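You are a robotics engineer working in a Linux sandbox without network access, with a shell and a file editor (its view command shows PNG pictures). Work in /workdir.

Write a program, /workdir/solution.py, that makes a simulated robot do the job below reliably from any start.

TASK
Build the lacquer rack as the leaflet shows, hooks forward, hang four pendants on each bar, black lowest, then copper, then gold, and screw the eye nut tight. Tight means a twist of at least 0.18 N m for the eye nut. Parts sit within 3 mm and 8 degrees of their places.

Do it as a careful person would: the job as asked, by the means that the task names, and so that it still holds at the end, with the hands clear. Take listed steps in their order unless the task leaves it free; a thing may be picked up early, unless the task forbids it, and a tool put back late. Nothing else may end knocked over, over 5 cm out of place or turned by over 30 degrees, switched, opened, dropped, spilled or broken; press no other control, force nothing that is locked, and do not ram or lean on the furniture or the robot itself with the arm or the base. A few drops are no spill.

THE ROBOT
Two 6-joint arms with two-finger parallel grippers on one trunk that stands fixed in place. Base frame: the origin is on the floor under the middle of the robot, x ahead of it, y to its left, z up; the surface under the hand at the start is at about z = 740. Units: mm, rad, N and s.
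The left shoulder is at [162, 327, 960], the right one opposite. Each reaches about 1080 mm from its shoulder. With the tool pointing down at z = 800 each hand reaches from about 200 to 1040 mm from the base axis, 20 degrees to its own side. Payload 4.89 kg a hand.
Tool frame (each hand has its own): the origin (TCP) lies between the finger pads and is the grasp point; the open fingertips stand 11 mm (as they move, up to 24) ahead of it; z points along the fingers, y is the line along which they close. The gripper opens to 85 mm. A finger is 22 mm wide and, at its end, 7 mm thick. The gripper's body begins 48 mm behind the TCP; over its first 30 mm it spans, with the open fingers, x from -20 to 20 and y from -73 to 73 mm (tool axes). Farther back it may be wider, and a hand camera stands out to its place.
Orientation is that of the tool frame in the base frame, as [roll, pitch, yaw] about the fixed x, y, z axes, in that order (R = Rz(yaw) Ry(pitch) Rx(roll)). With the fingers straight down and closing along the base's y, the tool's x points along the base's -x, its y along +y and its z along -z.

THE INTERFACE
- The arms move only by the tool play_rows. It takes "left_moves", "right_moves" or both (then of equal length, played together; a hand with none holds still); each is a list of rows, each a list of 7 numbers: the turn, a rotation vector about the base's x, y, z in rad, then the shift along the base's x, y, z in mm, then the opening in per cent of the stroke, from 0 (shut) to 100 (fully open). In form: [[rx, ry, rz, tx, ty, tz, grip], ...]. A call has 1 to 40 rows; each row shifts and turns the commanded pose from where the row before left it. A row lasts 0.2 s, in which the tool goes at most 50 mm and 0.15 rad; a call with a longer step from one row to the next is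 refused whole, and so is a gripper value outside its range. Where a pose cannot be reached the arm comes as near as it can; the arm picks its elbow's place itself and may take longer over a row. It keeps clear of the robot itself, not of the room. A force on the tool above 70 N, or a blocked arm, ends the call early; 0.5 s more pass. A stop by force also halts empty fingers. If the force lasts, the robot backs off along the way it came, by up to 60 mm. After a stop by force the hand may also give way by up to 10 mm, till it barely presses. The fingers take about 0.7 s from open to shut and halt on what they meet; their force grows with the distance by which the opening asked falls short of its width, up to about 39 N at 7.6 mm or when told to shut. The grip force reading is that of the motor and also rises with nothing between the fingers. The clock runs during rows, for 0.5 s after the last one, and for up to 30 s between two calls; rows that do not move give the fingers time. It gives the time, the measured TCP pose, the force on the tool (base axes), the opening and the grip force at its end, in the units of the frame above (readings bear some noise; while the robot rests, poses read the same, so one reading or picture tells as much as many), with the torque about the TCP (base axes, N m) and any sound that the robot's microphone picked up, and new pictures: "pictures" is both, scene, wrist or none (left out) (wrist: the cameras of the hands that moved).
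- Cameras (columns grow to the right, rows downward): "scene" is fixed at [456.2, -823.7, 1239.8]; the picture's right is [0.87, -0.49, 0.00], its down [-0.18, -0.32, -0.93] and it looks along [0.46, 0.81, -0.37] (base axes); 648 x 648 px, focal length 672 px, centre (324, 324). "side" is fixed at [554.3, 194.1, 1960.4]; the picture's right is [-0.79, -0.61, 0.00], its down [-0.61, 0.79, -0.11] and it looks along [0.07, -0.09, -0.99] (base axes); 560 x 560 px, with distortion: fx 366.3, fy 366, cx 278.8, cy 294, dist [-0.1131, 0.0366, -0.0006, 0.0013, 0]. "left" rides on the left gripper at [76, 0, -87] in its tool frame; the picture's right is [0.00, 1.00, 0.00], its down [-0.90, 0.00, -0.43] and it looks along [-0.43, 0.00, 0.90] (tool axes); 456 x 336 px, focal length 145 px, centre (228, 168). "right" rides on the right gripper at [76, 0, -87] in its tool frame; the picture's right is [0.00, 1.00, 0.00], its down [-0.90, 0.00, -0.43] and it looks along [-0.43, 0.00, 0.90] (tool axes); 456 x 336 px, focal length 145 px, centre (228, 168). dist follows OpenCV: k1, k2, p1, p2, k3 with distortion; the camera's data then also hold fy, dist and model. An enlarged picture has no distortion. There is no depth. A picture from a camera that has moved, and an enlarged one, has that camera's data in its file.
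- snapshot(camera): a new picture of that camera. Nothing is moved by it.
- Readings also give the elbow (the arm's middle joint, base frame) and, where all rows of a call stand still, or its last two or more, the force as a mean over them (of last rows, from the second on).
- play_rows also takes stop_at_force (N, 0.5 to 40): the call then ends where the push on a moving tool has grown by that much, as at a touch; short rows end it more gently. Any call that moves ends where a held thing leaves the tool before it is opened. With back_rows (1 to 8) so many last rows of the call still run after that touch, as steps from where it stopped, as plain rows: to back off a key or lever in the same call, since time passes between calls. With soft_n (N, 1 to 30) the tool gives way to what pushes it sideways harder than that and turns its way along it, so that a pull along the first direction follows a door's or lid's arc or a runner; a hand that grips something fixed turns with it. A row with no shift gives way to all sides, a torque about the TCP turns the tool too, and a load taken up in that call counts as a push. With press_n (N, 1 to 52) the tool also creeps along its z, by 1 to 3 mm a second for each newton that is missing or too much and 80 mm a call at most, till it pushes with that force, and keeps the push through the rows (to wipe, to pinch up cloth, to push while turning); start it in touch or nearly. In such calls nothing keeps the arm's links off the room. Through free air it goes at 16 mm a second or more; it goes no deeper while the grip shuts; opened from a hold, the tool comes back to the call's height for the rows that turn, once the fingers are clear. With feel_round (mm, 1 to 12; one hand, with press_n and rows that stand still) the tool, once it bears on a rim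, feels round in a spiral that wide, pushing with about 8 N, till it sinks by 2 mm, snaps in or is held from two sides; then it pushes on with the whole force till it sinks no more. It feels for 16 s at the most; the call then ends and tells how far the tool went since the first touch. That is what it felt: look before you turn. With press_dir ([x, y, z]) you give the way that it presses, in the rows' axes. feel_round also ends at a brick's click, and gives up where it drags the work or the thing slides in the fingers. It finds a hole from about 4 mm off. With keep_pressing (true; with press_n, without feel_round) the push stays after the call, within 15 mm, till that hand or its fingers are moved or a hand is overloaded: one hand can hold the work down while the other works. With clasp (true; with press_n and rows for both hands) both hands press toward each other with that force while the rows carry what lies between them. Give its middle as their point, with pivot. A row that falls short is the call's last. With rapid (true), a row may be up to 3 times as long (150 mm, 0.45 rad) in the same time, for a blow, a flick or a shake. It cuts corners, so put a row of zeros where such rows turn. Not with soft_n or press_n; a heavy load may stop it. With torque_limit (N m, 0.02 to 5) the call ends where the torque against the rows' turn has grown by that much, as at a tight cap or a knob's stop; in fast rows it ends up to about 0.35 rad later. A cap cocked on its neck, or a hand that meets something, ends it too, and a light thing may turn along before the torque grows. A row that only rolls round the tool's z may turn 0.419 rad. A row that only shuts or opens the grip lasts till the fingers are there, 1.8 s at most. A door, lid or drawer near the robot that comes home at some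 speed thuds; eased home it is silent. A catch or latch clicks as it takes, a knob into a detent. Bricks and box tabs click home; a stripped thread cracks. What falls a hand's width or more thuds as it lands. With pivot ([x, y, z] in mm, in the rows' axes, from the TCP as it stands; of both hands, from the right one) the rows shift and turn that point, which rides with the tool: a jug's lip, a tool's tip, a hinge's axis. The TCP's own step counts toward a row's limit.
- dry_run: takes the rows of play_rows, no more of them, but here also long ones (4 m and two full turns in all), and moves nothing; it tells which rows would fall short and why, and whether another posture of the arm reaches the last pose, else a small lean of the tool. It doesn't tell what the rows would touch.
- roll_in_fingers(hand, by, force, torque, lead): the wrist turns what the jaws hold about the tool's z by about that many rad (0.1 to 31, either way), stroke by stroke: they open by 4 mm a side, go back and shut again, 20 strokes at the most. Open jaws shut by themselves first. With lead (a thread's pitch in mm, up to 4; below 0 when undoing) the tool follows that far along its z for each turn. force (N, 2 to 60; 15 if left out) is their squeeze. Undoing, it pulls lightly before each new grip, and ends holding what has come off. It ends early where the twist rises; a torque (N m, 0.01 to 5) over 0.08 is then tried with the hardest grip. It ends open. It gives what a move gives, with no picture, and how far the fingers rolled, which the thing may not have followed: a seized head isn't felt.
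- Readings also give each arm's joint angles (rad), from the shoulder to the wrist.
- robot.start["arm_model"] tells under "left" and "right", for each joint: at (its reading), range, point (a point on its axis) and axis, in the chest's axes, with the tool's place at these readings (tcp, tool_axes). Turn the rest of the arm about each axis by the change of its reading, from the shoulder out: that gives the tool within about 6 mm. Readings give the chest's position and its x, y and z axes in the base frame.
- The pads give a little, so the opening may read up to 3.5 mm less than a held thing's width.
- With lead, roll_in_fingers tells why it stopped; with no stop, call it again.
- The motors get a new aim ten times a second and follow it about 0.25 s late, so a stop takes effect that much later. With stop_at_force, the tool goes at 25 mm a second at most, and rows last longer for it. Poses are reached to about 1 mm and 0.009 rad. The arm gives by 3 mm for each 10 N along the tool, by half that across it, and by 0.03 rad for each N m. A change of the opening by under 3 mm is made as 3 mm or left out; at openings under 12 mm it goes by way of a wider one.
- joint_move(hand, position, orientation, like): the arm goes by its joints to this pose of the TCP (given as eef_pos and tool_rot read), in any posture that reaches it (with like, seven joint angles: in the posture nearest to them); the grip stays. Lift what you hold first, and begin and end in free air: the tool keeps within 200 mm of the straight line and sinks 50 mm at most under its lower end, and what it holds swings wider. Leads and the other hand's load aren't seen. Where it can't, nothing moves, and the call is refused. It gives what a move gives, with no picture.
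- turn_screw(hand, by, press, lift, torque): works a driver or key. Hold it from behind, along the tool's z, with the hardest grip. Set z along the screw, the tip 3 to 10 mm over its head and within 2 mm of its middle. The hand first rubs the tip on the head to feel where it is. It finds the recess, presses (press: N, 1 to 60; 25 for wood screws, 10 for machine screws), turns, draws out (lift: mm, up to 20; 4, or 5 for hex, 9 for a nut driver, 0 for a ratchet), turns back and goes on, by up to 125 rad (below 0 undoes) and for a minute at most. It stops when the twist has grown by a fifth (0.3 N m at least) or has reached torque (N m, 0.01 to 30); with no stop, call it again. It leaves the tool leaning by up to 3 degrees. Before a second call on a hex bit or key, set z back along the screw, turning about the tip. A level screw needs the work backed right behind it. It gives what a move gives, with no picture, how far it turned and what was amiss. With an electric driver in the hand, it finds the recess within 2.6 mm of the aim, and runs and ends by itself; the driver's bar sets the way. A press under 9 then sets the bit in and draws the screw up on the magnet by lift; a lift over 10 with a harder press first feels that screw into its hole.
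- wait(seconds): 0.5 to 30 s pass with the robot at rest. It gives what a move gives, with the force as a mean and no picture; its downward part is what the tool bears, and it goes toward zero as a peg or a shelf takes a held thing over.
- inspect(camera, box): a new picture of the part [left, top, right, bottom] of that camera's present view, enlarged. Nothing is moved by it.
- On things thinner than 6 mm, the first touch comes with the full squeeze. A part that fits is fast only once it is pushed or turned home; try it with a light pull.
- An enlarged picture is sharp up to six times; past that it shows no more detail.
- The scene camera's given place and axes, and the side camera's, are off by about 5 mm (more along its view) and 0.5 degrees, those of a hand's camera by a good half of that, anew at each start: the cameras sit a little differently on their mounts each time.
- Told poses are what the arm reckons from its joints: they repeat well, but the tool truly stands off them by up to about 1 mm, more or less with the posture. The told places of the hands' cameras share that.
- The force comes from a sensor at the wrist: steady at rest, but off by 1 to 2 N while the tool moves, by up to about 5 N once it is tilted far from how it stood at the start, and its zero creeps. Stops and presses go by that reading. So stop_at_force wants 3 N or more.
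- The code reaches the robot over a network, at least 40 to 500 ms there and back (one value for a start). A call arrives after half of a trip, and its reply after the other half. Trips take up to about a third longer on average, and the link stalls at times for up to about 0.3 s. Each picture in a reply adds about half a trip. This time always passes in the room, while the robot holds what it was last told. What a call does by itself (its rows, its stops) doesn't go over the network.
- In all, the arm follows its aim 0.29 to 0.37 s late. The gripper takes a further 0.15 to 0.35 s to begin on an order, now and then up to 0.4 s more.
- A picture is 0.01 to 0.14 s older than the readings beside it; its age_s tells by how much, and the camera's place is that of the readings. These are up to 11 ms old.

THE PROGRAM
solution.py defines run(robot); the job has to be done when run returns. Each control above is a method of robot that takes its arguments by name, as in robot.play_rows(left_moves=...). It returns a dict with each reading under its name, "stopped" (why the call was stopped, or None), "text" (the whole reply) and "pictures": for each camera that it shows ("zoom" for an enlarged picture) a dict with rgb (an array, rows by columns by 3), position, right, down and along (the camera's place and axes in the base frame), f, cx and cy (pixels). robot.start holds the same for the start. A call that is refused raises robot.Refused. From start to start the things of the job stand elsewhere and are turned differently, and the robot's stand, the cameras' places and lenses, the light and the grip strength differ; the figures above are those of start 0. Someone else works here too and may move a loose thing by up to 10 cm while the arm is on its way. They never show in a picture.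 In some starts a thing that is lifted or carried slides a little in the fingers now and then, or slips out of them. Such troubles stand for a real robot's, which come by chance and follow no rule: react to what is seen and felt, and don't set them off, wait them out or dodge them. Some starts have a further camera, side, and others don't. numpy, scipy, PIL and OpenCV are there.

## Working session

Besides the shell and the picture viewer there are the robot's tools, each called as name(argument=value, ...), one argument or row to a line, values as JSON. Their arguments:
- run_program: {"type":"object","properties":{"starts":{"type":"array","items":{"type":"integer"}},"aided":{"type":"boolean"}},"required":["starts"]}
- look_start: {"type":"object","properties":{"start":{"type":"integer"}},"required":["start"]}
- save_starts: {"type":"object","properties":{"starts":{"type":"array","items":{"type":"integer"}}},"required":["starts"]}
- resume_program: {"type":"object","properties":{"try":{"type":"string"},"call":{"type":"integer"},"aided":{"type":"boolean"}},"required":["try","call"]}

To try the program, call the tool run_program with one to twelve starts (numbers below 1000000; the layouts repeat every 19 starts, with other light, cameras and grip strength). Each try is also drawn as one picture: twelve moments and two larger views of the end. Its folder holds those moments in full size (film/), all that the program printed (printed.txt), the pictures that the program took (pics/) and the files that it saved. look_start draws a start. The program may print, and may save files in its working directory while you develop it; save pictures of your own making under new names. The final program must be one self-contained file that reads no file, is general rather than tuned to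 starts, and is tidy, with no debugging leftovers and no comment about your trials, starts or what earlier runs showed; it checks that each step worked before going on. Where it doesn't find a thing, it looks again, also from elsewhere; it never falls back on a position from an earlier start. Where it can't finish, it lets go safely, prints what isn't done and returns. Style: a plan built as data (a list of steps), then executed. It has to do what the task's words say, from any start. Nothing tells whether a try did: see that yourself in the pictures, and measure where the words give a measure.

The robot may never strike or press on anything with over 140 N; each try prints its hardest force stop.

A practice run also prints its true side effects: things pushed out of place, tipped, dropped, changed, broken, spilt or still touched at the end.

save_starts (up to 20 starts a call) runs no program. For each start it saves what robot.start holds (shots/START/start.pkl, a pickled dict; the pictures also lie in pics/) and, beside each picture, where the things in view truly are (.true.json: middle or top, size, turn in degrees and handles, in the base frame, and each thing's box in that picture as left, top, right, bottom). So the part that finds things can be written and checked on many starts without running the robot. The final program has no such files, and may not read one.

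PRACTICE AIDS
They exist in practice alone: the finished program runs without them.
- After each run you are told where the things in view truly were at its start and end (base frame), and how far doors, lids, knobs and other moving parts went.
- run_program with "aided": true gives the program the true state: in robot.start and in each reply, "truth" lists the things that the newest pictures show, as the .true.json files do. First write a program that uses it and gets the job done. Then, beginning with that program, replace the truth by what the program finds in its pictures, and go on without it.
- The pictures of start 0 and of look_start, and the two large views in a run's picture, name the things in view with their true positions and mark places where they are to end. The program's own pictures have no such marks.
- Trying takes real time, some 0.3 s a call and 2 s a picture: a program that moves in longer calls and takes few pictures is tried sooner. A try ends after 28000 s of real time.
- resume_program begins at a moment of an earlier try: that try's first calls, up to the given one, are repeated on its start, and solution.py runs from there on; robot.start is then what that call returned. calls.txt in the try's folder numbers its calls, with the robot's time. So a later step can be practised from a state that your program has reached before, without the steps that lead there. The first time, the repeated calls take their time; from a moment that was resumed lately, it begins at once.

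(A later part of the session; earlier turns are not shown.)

run_program(
  starts=[49,68,87,51],
)

```text
start 49: the program ran to its end; ended at 352 s after 129 calls; force stops 0; side effects: none; picture: runs/026_start49/film.png
truly, at the start (base frame, mm): rack foot middle [753.0, -57.0, 859.0], turned -86.0 degrees; spacer sleeve middle [989.0, 272.0, 767.0], turned 148.0 degrees; hook bar middle [569.0, -95.0, 748.0], turned -119.0 degrees; black fan pendant middle [705.0, 185.0, 770.0], turned -90.0 degrees; black fan pendant middle [741.0, -225.0, 770.0], turned -90.0 degrees; black fan pendant middle [813.0, 185.0, 770.0], turned -90.0 degrees; black fan pendant middle [849.0, -225.0, 770.0], turned -90.0 degrees; spacer sleeve middle [887.0, 248.0, 767.0], turned 104.0 degrees; hook bar middle [880.0, -24.0, 748.0], turned -101.0 degrees; copper fan pendant middle [705.0, -225.0, 770.0], turned -90.0 degrees; copper fan pendant middle [777.0, 185.0, 770.0], turned -90.0 degrees; copper fan pendant middle [813.0, -225.0, 770.0], turned -90.0 degrees; copper fan pendant middle [885.0, 185.0, 770.0], turned -90.0 degrees; spacer sleeve middle [942.0, -282.0, 767.0], turned 11.0 degrees; hook bar middle [970.0, -2.0, 748.0], turned -91.0 degrees; gold fan pendant middle [741.0, 185.0, 770.0], turned -90.0 degrees
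truly, at the end (base frame, mm): rack foot middle [549.0, -32.0, 859.0], turned -84.0 degrees; spacer sleeve middle [989.0, 272.0, 767.0], turned 148.0 degrees; hook bar middle [550.0, -324.0, 748.0], turned -119.0 degrees; black fan pendant middle [705.0, 185.0, 770.0], turned -90.0 degrees; black fan pendant middle [741.0, -225.0, 770.0], turned -90.0 degrees; black fan pendant middle [813.0, 185.0, 770.0], turned -90.0 degrees; black fan pendant middle [849.0, -225.0, 770.0], turned -90.0 degrees; spacer sleeve middle [887.0, 248.0, 767.0], turned 104.0 degrees; hook bar middle [880.0, -24.0, 748.0], turned -101.0 degrees; copper fan pendant middle [705.0, -225.0, 770.0], turned -90.0 degrees; copper fan pendant middle [777.0, 185.0, 770.0], turned -90.0 degrees; copper fan pendant middle [813.0, -225.0, 770.0], turned -90.0 degrees; copper fan pendant middle [885.0, 185.0, 770.0], turned -90.0 degrees; spacer sleeve middle [573.0, -30.0, 783.0], turned 109.0 degrees; hook bar middle [756.0, -6.0, 748.0], turned -61.0 degrees; gold fan pendant middle [741.0, 185.0, 770.0], turned -90.0 degrees
The rack is built.
[129 calls, wall 454 s, cpu 80 s, 273 MB]

start 68: the program ran to its end; ended at 425 s after 163 calls; force stops 0; side effects: none; picture: runs/026_start68/film.png
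truly, at the start (base frame, mm): rack foot middle [753.0, -57.0, 859.0], turned -86.0 degrees; spacer sleeve middle [989.0, 272.0, 767.0], turned 148.0 degrees; hook bar middle [569.0, -95.0, 748.0], turned -119.0 degrees; black fan pendant middle [705.0, 185.0, 770.0], turned -90.0 degrees; black fan pendant middle [741.0, -225.0, 770.0], turned -90.0 degrees; black fan pendant middle [813.0, 185.0, 770.0], turned -90.0 degrees; black fan pendant middle [849.0, -225.0, 770.0], turned -90.0 degrees; spacer sleeve middle [887.0, 248.0, 767.0], turned 104.0 degrees; hook bar middle [880.0, -24.0, 748.0], turned -101.0 degrees; copper fan pendant middle [705.0, -225.0, 770.0], turned -90.0 degrees; copper fan pendant middle [777.0, 185.0, 770.0], turned -90.0 degrees; copper fan pendant middle [813.0, -225.0, 770.0], turned -90.0 degrees; copper fan pendant middle [885.0, 185.0, 770.0], turned -90.0 degrees; spacer sleeve middle [942.0, -282.0, 767.0], turned 11.0 degrees; hook bar middle [970.0, -2.0, 748.0], turned -91.0 degrees; gold fan pendant middle [741.0, 185.0, 770.0], turned -90.0 degrees
truly, at the end (base frame, mm): rack foot middle [549.0, -32.0, 859.0], turned -84.0 degrees; spacer sleeve middle [989.0, 272.0, 767.0], turned 148.0 degrees; hook bar middle [550.0, -325.0, 748.0], turned -119.0 degrees; black fan pendant middle [705.0, 185.0, 770.0], turned -90.0 degrees; black fan pendant middle [741.0, -225.0, 770.0], turned -90.0 degrees; black fan pendant middle [813.0, 185.0, 770.0], turned -90.0 degrees; black fan pendant middle [849.0, -225.0, 770.0], turned -90.0 degrees; spacer sleeve middle [887.0, 248.0, 767.0], turned 104.0 degrees; hook bar middle [880.0, -24.0, 748.0], turned -101.0 degrees; copper fan pendant middle [705.0, -225.0, 770.0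], turned -90.0 degrees; copper fan pendant middle [777.0, 185.0, 770.0], turned -90.0 degrees; copper fan pendant middle [813.0, -225.0, 770.0], turned -90.0 degrees; copper fan pendant middle [885.0, 185.0, 770.0], turned -90.0 degrees; spacer sleeve middle [574.0, -30.0, 783.0], turned 108.0 degrees; hook bar middle [726.0, -37.0, 748.0], turned -61.0 degrees; gold fan pendant middle [741.0, 185.0, 770.0], turned -90.0 degrees
clear the foot's way: the fingers missed the bar
The rack is built.
[163 calls, wall 544 s, cpu 100 s, 294 MB]

start 87: the program ran to its end; ended at 339 s after 125 calls; force stops 0; side effects: none; picture: runs/026_start87/film.png
truly, at the start (base frame, mm): rack foot middle [753.0, -57.0, 859.0], turned -86.0 degrees; spacer sleeve middle [989.0, 272.0, 767.0], turned 148.0 degrees; hook bar middle [569.0, -95.0, 748.0], turned -119.0 degrees; black fan pendant middle [705.0, 185.0, 770.0], turned -90.0 degrees; black fan pendant middle [741.0, -225.0, 770.0], turned -90.0 degrees; black fan pendant middle [813.0, 185.0, 770.0], turned -90.0 degrees; black fan pendant middle [849.0, -225.0, 770.0], turned -90.0 degrees; spacer sleeve middle [887.0, 248.0, 767.0], turned 104.0 degrees; hook bar middle [880.0, -24.0, 748.0], turned -101.0 degrees; copper fan pendant middle [705.0, -225.0, 770.0], turned -90.0 degrees; copper fan pendant middle [777.0, 185.0, 770.0], turned -90.0 degrees; copper fan pendant middle [813.0, -225.0, 770.0], turned -90.0 degrees; copper fan pendant middle [885.0, 185.0, 770.0], turned -90.0 degrees; spacer sleeve middle [942.0, -282.0, 767.0], turned 11.0 degrees; hook bar middle [970.0, -2.0, 748.0], turned -91.0 degrees; gold fan pendant middle [741.0, 185.0, 770.0], turned -90.0 degrees
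truly, at the end (base frame, mm): rack foot middle [548.0, -30.0, 859.0], turned -85.0 degrees; spacer sleeve middle [989.0, 272.0, 767.0], turned 148.0 degrees; hook bar middle [550.0, -324.0, 748.0], turned -119.0 degrees; black fan pendant middle [705.0, 185.0, 770.0], turned -90.0 degrees; black fan pendant middle [741.0, -225.0, 770.0], turned -90.0 degrees; black fan pendant middle [813.0, 185.0, 770.0], turned -90.0 degrees; black fan pendant middle [849.0, -225.0, 770.0], turned -90.0 degrees; spacer sleeve middle [887.0, 248.0, 767.0], turned 104.0 degrees; hook bar middle [880.0, -24.0, 748.0], turned -101.0 degrees; copper fan pendant middle [705.0, -225.0, 770.0], turned -90.0 degrees; copper fan pendant middle [777.0, 185.0, 770.0], turned -90.0 degrees; copper fan pendant middle [813.0, -225.0, 770.0], turned -90.0 degrees; copper fan pendant middle [885.0, 185.0, 770.0], turned -90.0 degrees; spacer sleeve middle [573.0, -28.0, 783.0], turned 107.0 degrees; hook bar middle [758.0, -6.0, 748.0], turned -61.0 degrees; gold fan pendant middle [741.0, 185.0, 770.0], turned -90.0 degrees
The rack is built.
[125 calls, wall 449 s, cpu 78 s, 274 MB]

start 51: the program ran to its end; ended at 305 s after 132 calls; force stops 0; side effects: none; picture: runs/026_start51/film.png
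truly, at the start (base frame, mm): rack foot middle [774.0, -104.0, 859.0], turned -87.0 degrees; spacer sleeve middle [612.0, 48.0, 767.0], turned -153.0 degrees; hook bar middle [560.0, -189.0, 748.0], turned -61.0 degrees; black fan pendant middle [705.0, 85.0, 770.0], turned -90.0 degrees; black fan pendant middle [741.0, -325.0, 770.0], turned -90.0 degrees; black fan pendant middle [813.0, 85.0, 770.0], turned -90.0 degrees; black fan pendant middle [849.0, -325.0, 770.0], turned -90.0 degrees; spacer sleeve middle [733.0, 185.0, 767.0], turned -139.0 degrees; hook bar middle [884.0, -140.0, 748.0], turned -95.0 degrees; copper fan pendant middle [705.0, -325.0, 770.0], turned -90.0 degrees; copper fan pendant middle [777.0, 85.0, 770.0], turned -90.0 degrees; copper fan pendant middle [813.0, -325.0, 770.0], turned -90.0 degrees; copper fan pendant middle [885.0, 85.0, 770.0], turned -90.0 degrees; spacer sleeve middle [810.0, -243.0, 767.0], turned -20.0 degrees; hook bar middle [965.0, -136.0, 748.0], turned -89.0 degrees; gold fan pendant middle [741.0, 85.0, 770.0], turned -90.0 degrees
truly, at the end (base frame, mm): rack foot middle [545.0, -123.0, 859.0], turned -88.0 degrees; spacer sleeve middle [570.0, -122.0, 783.0], turned 119.0 degrees; hook bar middle [550.0, -426.0, 748.0], turned -60.0 degrees; black fan pendant middle [705.0, 85.0, 770.0], turned -90.0 degrees; black fan pendant middle [741.0, -325.0, 770.0], turned -90.0 degrees; black fan pendant middle [813.0, 85.0, 770.0], turned -90.0 degrees; black fan pendant middle [849.0, -325.0, 770.0], turned -90.0 degrees; spacer sleeve middle [733.0, 185.0, 767.0], turned -139.0 degrees; hook bar middle [878.0, -119.0, 748.0], turned -95.0 degrees; copper fan pendant middle [705.0, -325.0, 770.0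], turned -90.0 degrees; copper fan pendant middle [777.0, 85.0, 770.0], turned -90.0 degrees; copper fan pendant middle [813.0, -325.0, 770.0], turned -90.0 degrees; copper fan pendant middle [885.0, 85.0, 770.0], turned -90.0 degrees; spacer sleeve middle [810.0, -243.0, 767.0], turned -20.0 degrees; hook bar middle [567.0, -556.0, 748.0], turned 151.0 degrees; gold fan pendant middle [741.0, 85.0, 770.0], turned -90.0 degrees
The rack is built.
[132 calls, wall 374 s, cpu 64 s, 277 MB]
```

```bash
cd /workdir; cat /tmp/md.txt | cut -c1-220 | tail -60; wc -l dev/src/*.py; ps aux | grep mock | head
```

```text
0: foot yaw 174 site [619. -20.] F0/1s U0/1s F0/0s U0/0s F1/2s F1/1s F0/0s F0/0s F0/1s U1/1s U1/1s F1/1sThe rack is built.
   [272 calls, sim 1107 s, cpu 28 s]
3: foot yaw -16 site [ 511. -120.] F0/0s F0/2s F1/2s U1/2s U0/1s U1/1s
  FAIL copper y-112 F0 from [558.  -9.] rel [ 15. 119.   2.] now [558.  -9. 742.] up[1. 0. 0.] 1s: no grip on the copper pendant is free
 F0/0s (tight route) F1/1s U2/2s
  FAIL gold y-112 F0 from [544.  -1.] rel [ -1. 123.   2.] now [544.  -1. 742.] up[1. 0. 0.] 1s: no grip on the gold pendant is free
 F2/2sThe rack is built.
   [264 calls, sim 1107 s, cpu 33 s]
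6: foot yaw -24 site [533.  80.] F0/0s F0/1s U0/1s F1/2s F0/2s U1/4s U1/6s U0/2s
  FAIL gold y-38 U0 from [486.  26.] rel [-20. -68.  42.] now [486.  26. 782.] up[ 0.   -0.12  0.99] 3s: no grip on the gold pendant is free
 F0/2s U1/5s F1/2sThe rack is built.
   [246 calls, sim 1070 s, cpu 56 s]
9: foot yaw 71 site [480. -70.] U0/1s F1/2s U1/2s U1/2s F1/2s F0/1s F0/0s F1/2s U1/2s U1/1s U1/2s F1/1sThe rack is built.
   [289 calls, sim 1188 s, cpu 32 s]
13: foot yaw -178 site [ 570. -120.] U1/2s U1/1s F1/1s F1/1s F1/1s F1/2s F0/1s F1/1s F0/1s F0/0s F0/0s F1/1sThe rack is built.
   [286 calls, sim 1176 s, cpu 35 s]
16: foot yaw 175 site [500. -20.] F2/3s F2/2s F2/3s F2/2s F1/2s U0/1s F1/1s U2/3s U2/2s F1/2s U2/2s U2/3sThe rack is built.
   [370 calls, sim 1409 s, cpu 49 s]
    16 dev/src/00_head.py
   111 dev/src/10_geometry.py
   168 dev/src/20_shapes.py
   173 dev/src/30_camera.py
   121 dev/src/40_fit.py
   193 dev/src/45_survey.py
   260 dev/src/50_world.py
   152 dev/src/55_space.py
   297 dev/src/60_moves.py
   110 dev/src/70_arm.py
   572 dev/src/80_job.py
  2173 total
agent    13371  0.0  0.0   4320  2580 ?        S    23:27   0:00 grep mock
```

```bash
cd /workdir; cat dev/src/00_head.py dev/src/10_geometry.py dev/src/20_shapes.py
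```

```text
"""Builds the lacquer rack."""
import collections
import contextlib
import functools
import heapq
import itertools
import math
from dataclasses import dataclass, field, replace

import cv2
import numpy as np
from scipy import ndimage
from scipy.spatial import ConvexHull, cKDTree
from scipy.spatial.transform import Rotation
from scipy.stats import qmc

# ---------------------------------------------------------------- geometry

TABLE = 740.0
X, Y, Z = np.eye(3)
HANDS = ("left", "right")
SIDE = {"left": 1.0, "right": -1.0}
OTHER = {"left": "right", "right": "left"}


def vec(*values):
    return np.array(values, float)


def unit(v):
    return v / np.linalg.norm(v, axis=-1, keepdims=True)


def turn(axis, degrees):
    return Rotation.from_rotvec(np.radians(degrees) * unit(np.asarray(axis, float))).as_matrix()


def angle(a, b):
    """The angle between two directions, in degrees."""
    return float(np.degrees(np.arccos(np.clip(unit(a) @ unit(b), -1, 1))))


def heading(v):
    return float(np.degrees(np.arctan2(v[1], v[0])))


def wrap(degrees):
    return (degrees + 180) % 360 - 180


def tool(yaw=0.0, lean=0.0, roll=0.0):
    """Fingers down and leaning towards the heading `yaw`; with no roll the camera is underneath."""
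    return turn(Z, yaw) @ turn(Y, -lean) @ np.diag([-1.0, 1.0, -1.0]) @ turn(Z, roll)


class Pose:
    """A rigid frame. `a @ b` chains two frames and `a @ points` maps points out of the frame."""

    def __init__(self, p=(0, 0, 0), R=None):
        self.p = np.array(p, float)
        self.R = np.eye(3) if R is None else np.array(R, float)

    def __matmul__(self, other):
        if isinstance(other, Pose):
            return Pose(self.p + self.R @ other.p, self.R @ other.R)
        return np.asarray(other, float) @ self.R.T + self.p

    def __add__(self, shift):
        return Pose(self.p + shift, self.R)

    def inverse(self):
        return Pose(-self.R.T @ self.p, self.R.T)

    def nudged(self, step):
        """Shifted by step[:3] and turned by the rotation vector step[3:], both in outer axes."""
        return Pose(self.p + step[:3], Rotation.from_rotvec(step[3:]).as_matrix() @ self.R)

    def step_to(self, other):
        return np.r_[other.p - self.p, Rotation.from_matrix(other.R @ self.R.T).as_rotvec()]


def flat(x, y, yaw=0.0, z=TABLE):
    return Pose((x, y, z), turn(Z, yaw))


# ---------------------------------------------------------------- the arms

UPPER_ARM, FOREARM, WRIST_SIDE, WRIST_STEP, HAND_LENGTH = 425.0, 392.0, 134.0, 100.0, 242.1
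ARM_BASE = {hand: vec(60, 420 * SIDE[hand], 960) for hand in HANDS}
TRUNK_FRONT, TRUNK_SIDE = 150.0, 330.0
SHOULDER_FRONT, SHOULDER_SIDE = 215.0, 200.0
JOINT_LOW = vec(-2.85, -1.55, 0.22, -1.05, 0.35, -2.95)
JOINT_HIGH = vec(2.85, 1.85, 2.75, 4.65, 2.79, 2.95)


def arm_posture(hand, pose, slack=0.0):
    """Joint angles and the places of elbow and wrist joints for a tool pose, or None out of reach."""
    mirror = vec(1, -SIDE[hand], 1)
    base = ARM_BASE["right"]
    along, across = pose.R[:, 2] * mirror, pose.R[:, 0] * mirror
    wrist = pose.p * mirror - HAND_LENGTH * along - base
    radius = math.hypot(wrist[0], wrist[1])
    if radius < 2 * WRIST_SIDE:
        return None
    q1 = math.atan2(wrist[1], wrist[0]) - math.asin(WRIST_SIDE / radius)
    out, side = vec(math.cos(q1), math.sin(q1), 0), vec(-math.sin(q1), math.cos(q1), 0)
    q5 = math.acos(min(1, max(-1, along @ side)))
    pitch = math.atan2(-along @ out, -along[2])
    step = math.cos(pitch) * out - math.sin(pitch) * Z
    knee = wrist - WRIST_STEP * step
    far, high = knee @ out, knee[2]
    bend = (far ** 2 + high ** 2 - UPPER_ARM ** 2 - FOREARM ** 2) / (2 * UPPER_ARM * FOREARM)
    if abs(bend) > 1:
        return None
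    q3 = math.acos(bend)
    q2 = math.atan2(far, high) - math.atan2(FOREARM * math.sin(q3), UPPER_ARM + FOREARM * bend)
    q6 = math.atan2(np.cross(step, along) @ across, -step @ across)
    joints = vec(q1, q2, q3, q2 + q3 - pitch, q5, q6)
    if (joints < JOINT_LOW - slack).any() or (joints > JOINT_HIGH + slack).any():
        return None
    elbow = UPPER_ARM * (math.sin(q2) * out + math.cos(q2) * Z)
    return joints, (np.array([elbow, knee - WRIST_SIDE * side, knee, wrist]) + base) * mirror


def fingertip(gap):
    """How far the fingertips stand ahead of the TCP at an opening."""
    return math.sqrt(57.1 ** 2 - (gap / 2 - 4.9) ** 2) - 32.3


# ---------------------------------------------------------------- shapes

def box(xs, ys, zs):
    return np.array([(x, y, z) for x in xs for y in ys for z in zs], float)


def bevelled(x, y, low, high, bevel):
    """A box round the z axis with its edges taken off."""
    return np.vstack([box((a - x, x - a), (b - y, y - b), (low + c, high - c)) for a, b, c in bevel * (1 - np.eye(3))])


def circle(radius, z=0.0, count=20):
    a = np.arange(count) * 2 * np.pi / count
    return np.c_[radius * np.cos(a), radius * np.sin(a), np.full(count, z)]


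def turned(*profile):
    """A body of revolution about z from (radius, height) pairs."""
    return np.vstack([circle(radius, z) for radius, z in profile])


class Piece:
    """A convex body, given by its corners."""

    def __init__(self, corners):
        hull = ConvexHull(corners)
        self.corners = corners[hull.vertices]
        self.faces = corners[hull.simplices]
        self.planes = np.unique(hull.equations.round(4), axis=0)
        # Each edge, with the planes of the two faces that meet in it.
        face, corner = np.nonzero(hull.neighbors > np.arange(len(hull.neighbors))[:, None])
        self.edges = corners[hull.simplices[face[:, None], (corner[:, None] + (1, 2)) % 3]]
        self.sides = hull.equations[np.c_[face, hull.neighbors[face, corner]]]
        self.middle = (self.corners.min(0) + self.corners.max(0)) / 2
        self.radius = np.linalg.norm(self.corners - self.middle, axis=1).max()

    def distance(self, points):
        """A lower bound of each point's distance from the body, below zero inside it."""
        return (points @ self.planes[:, :3].T + self.planes[:, 3]).max(-1)

    def crosses(self, eye, points, reach):
        """Whether the lines from `eye` to `reach` times as far as each point pass through the body."""
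        slope = (points - eye) @ self.planes[:, :3].T
        meet = -(self.planes[:, :3] @ eye + self.planes[:, 3]) / np.where(slope == 0, 1e-12, slope)
        enter = np.where(slope < 0, meet, 0).max(1)
        leave = np.where(slope >= 0, meet, reach).min(1)
        return enter < np.minimum(leave, reach)

    def contour(self, eye):
        """The edges that bound the body as seen from `eye`."""
        facing = self.sides @ np.r_[eye, 1] > 0
        return self.edges[facing[:, 0] != facing[:, 1]]

    def skin(self, spacing):
        points = []
        for face in self.faces:
            n = int(np.linalg.norm(face - face[[1, 2, 0]], axis=1).max() / spacing * 1.5) + 1
            i, j = np.triu_indices(n + 1)
            points.append(np.c_[i, j - i, n - j] / n @ face)
        return np.vstack(points)


def thin_out(points, spacing):
    return points[np.unique(np.round(points / spacing).astype(int), axis=0, return_index=True)[1]]


class Shape:
    """Convex pieces of one colour, further pieces of other colours, and the rims of through holes."""

    def __init__(self, coloured, other=(), holes=()):
        self.coloured = [Piece(c) for c in coloured]
        self.pieces = self.coloured + [Piece(c) for c in other]
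        self.holes = holes
        self.corners = np.vstack([piece.corners for piece in self.pieces])
        self.low = np.array([piece.corners.min(0) for piece in self.pieces])
        self.high = np.array([piece.corners.max(0) for piece in self.pieces])

    def distance(self, points, limit=20.0):
        """A lower bound of the distance to the nearest of the points, told up to a limit."""
        points = points[((points > self.low.min(0) - limit) & (points < self.high.max(0) + limit)).all(1)]
        for piece, low, high in zip(self.pieces, self.low, self.high):
            if limit <= 0 or not len(points):
                break
            near = points[((points > low - limit) & (points < high + limit)).all(1)]
            if len(near):
                limit = min(limit, piece.distance(near).min())
        return limit

    def skin(self):
        return thin_out(np.vstack([piece.skin(3.0) for piece in self.pieces]), 3.0)

    def hides(self, pose, eye, points, reach=1.0):
        back = pose.inverse()
        eye, points = back @ eye, back @ points
        rays, hidden = unit(points - eye), np.zeros(len(points), bool)
        for piece in self.pieces:
            to_middle = piece.middle - eye
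            near = to_middle @ to_middle - (rays @ to_middle) ** 2 < piece.radius ** 2
            if near.any():
                hidden[near] |= piece.crosses(eye, points[near], reach)
        return hidden


# Every part's frame has x forward and z up, as the part sits in the finished rack.
PLATE_TOP, POST_TOP, STUD_TOP = 16.0, 224.0, 238.0
SLEEVE_LENGTH, HUB_HEIGHT = 54.0, 16.0
HOOKS = (-37.5, 37.5, -112.5, 112.5)   # in an order that keeps a bar balanced
HOOK_LINE = ((4, 10), (10, 10), (19, 2.7), (33, 14))
PENDANT_RADIUS, EYE_HEIGHT = 25.0, 8.0
HUNG = vec(19.8, 0, -10)
SLOTS = np.arange(-90.0, 91, 36)
SLOT_HEIGHT = 30.0
NUT_RADIUS, RING_RADIUS, RING_WIRE, RING_HEIGHT = 13.0, 13.5, 2.65, 28.8


def hook_pieces():
    return [np.vstack([box([x], (y - 2.5, y + 2.5), (z - 1.2, z + 1.2)) for x, z in ends])
            for y in HOOKS for ends in zip(HOOK_LINE, HOOK_LINE[1:])]


def ring_pieces():
    wire = circle(RING_WIRE, count=10) + (0, RING_RADIUS, 0)
    cuts = [wire @ turn(X, a).T + RING_HEIGHT * Z for a in np.arange(-60, 241, 25)]
    return [np.vstack(pair) for pair in zip(cuts, cuts[1:])]


DISC = turned((PENDANT_RADIUS - 0.4, -1.5), (PENDANT_RADIUS - 0.4, 1.5))[:, [2, 0, 1]]
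EYE = (circle(1.0, count=12) * (6.6, 8.0, 0))[:, [2, 0, 1]] + EYE_HEIGHT * Z
PLATE = box((-30, 80), (-80, 80), (0.5, PLATE_TOP - 0.5))
STAND = box((-106, 106), (-30, 30), (0, 20))
POST = [np.vstack([box((-4, 4), (-8, 8), (PLATE_TOP, POST_TOP - 7)), box((-3, 3), (-3, 3), [POST_TOP])]),
        turned((3, POST_TOP), (3, STUD_TOP))]
SHAPES = {
    "foot": Shape([PLATE], POST),
    "post": Shape(POST),
    "sleeve": Shape([turned((13, 0), (13, SLEEVE_LENGTH))]),
    "bar": Shape([bevelled(4, 122.5, 3.3, 14.3, 1.2), bevelled(11, 14, 0, HUB_HEIGHT, 0.4)], hook_pieces()),
    "pendant": Shape([DISC], holes=[EYE]),
    "nut": Shape([turned((NUT_RADIUS, 0), (NUT_RADIUS, 13.3), (9.5, 17))] + ring_pieces()),
    "stand": Shape([STAND]),
    "stocked stand": Shape([STAND], [DISC + (x, 0, SLOT_HEIGHT) for x in SLOTS]),
}


@functools.lru_cache(maxsize=None)
def hand_shape(gap):
    """The gripper with its camera at an opening, in the tool frame."""
    inner, tip = gap / 2, fingertip(gap)
    elbow_y, elbow_z = np.interp(gap, (0, 85), (55.5, 62.0)), np.interp(gap, (0, 42, 85), (-64.0, -75.0, -88.0))
    finger = [
        np.vstack([box((-11, 11), (inner, inner + 7), (tip - 37.5, tip - 3)), box((-8, 8), (inner, inner + 7), [tip])]),
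        np.vstack([box((-8, 8), (inner + 7, inner + 10), [tip - 5]), box((-13.5, 13.5), (inner + 2, inner + 15), [tip - 34])]),
        np.vstack([box((-13.5, 13.5), (inner + 2, inner + 15), [tip - 34]),
                   box((-13.5, 13.5), (inner + 2, inner + 32), (tip - 47, tip - 56))]),
        np.vstack([box((-19.5, 19.5), (inner + 2, inner + 14), (tip - 39, tip - 50)), box((-19.5, 19.5), (7, 20), (-72, -84))]),
        np.vstack([box((-13.5, 13.5), (inner + 20, inner + 32), (tip - 47, tip - 56)),
                   box((-13.5, 13.5), (elbow_y - 7, elbow_y + 7), (elbow_z - 7, elbow_z + 7))]),
        np.vstack([box((-13.5, 13.5), (elbow_y - 7, elbow_y + 7), (elbow_z - 7, elbow_z + 7)),
                   box((-13.5, 13.5), (24, 37), (-77, -91))]),
    ]
    body = [np.vstack([box((-14, 14), (-15, 15), [-48]), box((-30, 30), (-38, 38), (-76, -103))]),
            turned((38.5, -100), (40, -150)),
            box((-56, -30), (-16, 16), (-121, -82))]
    camera = [box((-14, 14), (-15, 15), (-30, -1)) @ turn(Y, -25.5).T + (76, 0, -87), box((30, 90), (-15, 15), (-128, -106))]
    return Shape(finger + [c * (1, -1, 1) for c in finger] + body, camera)
```

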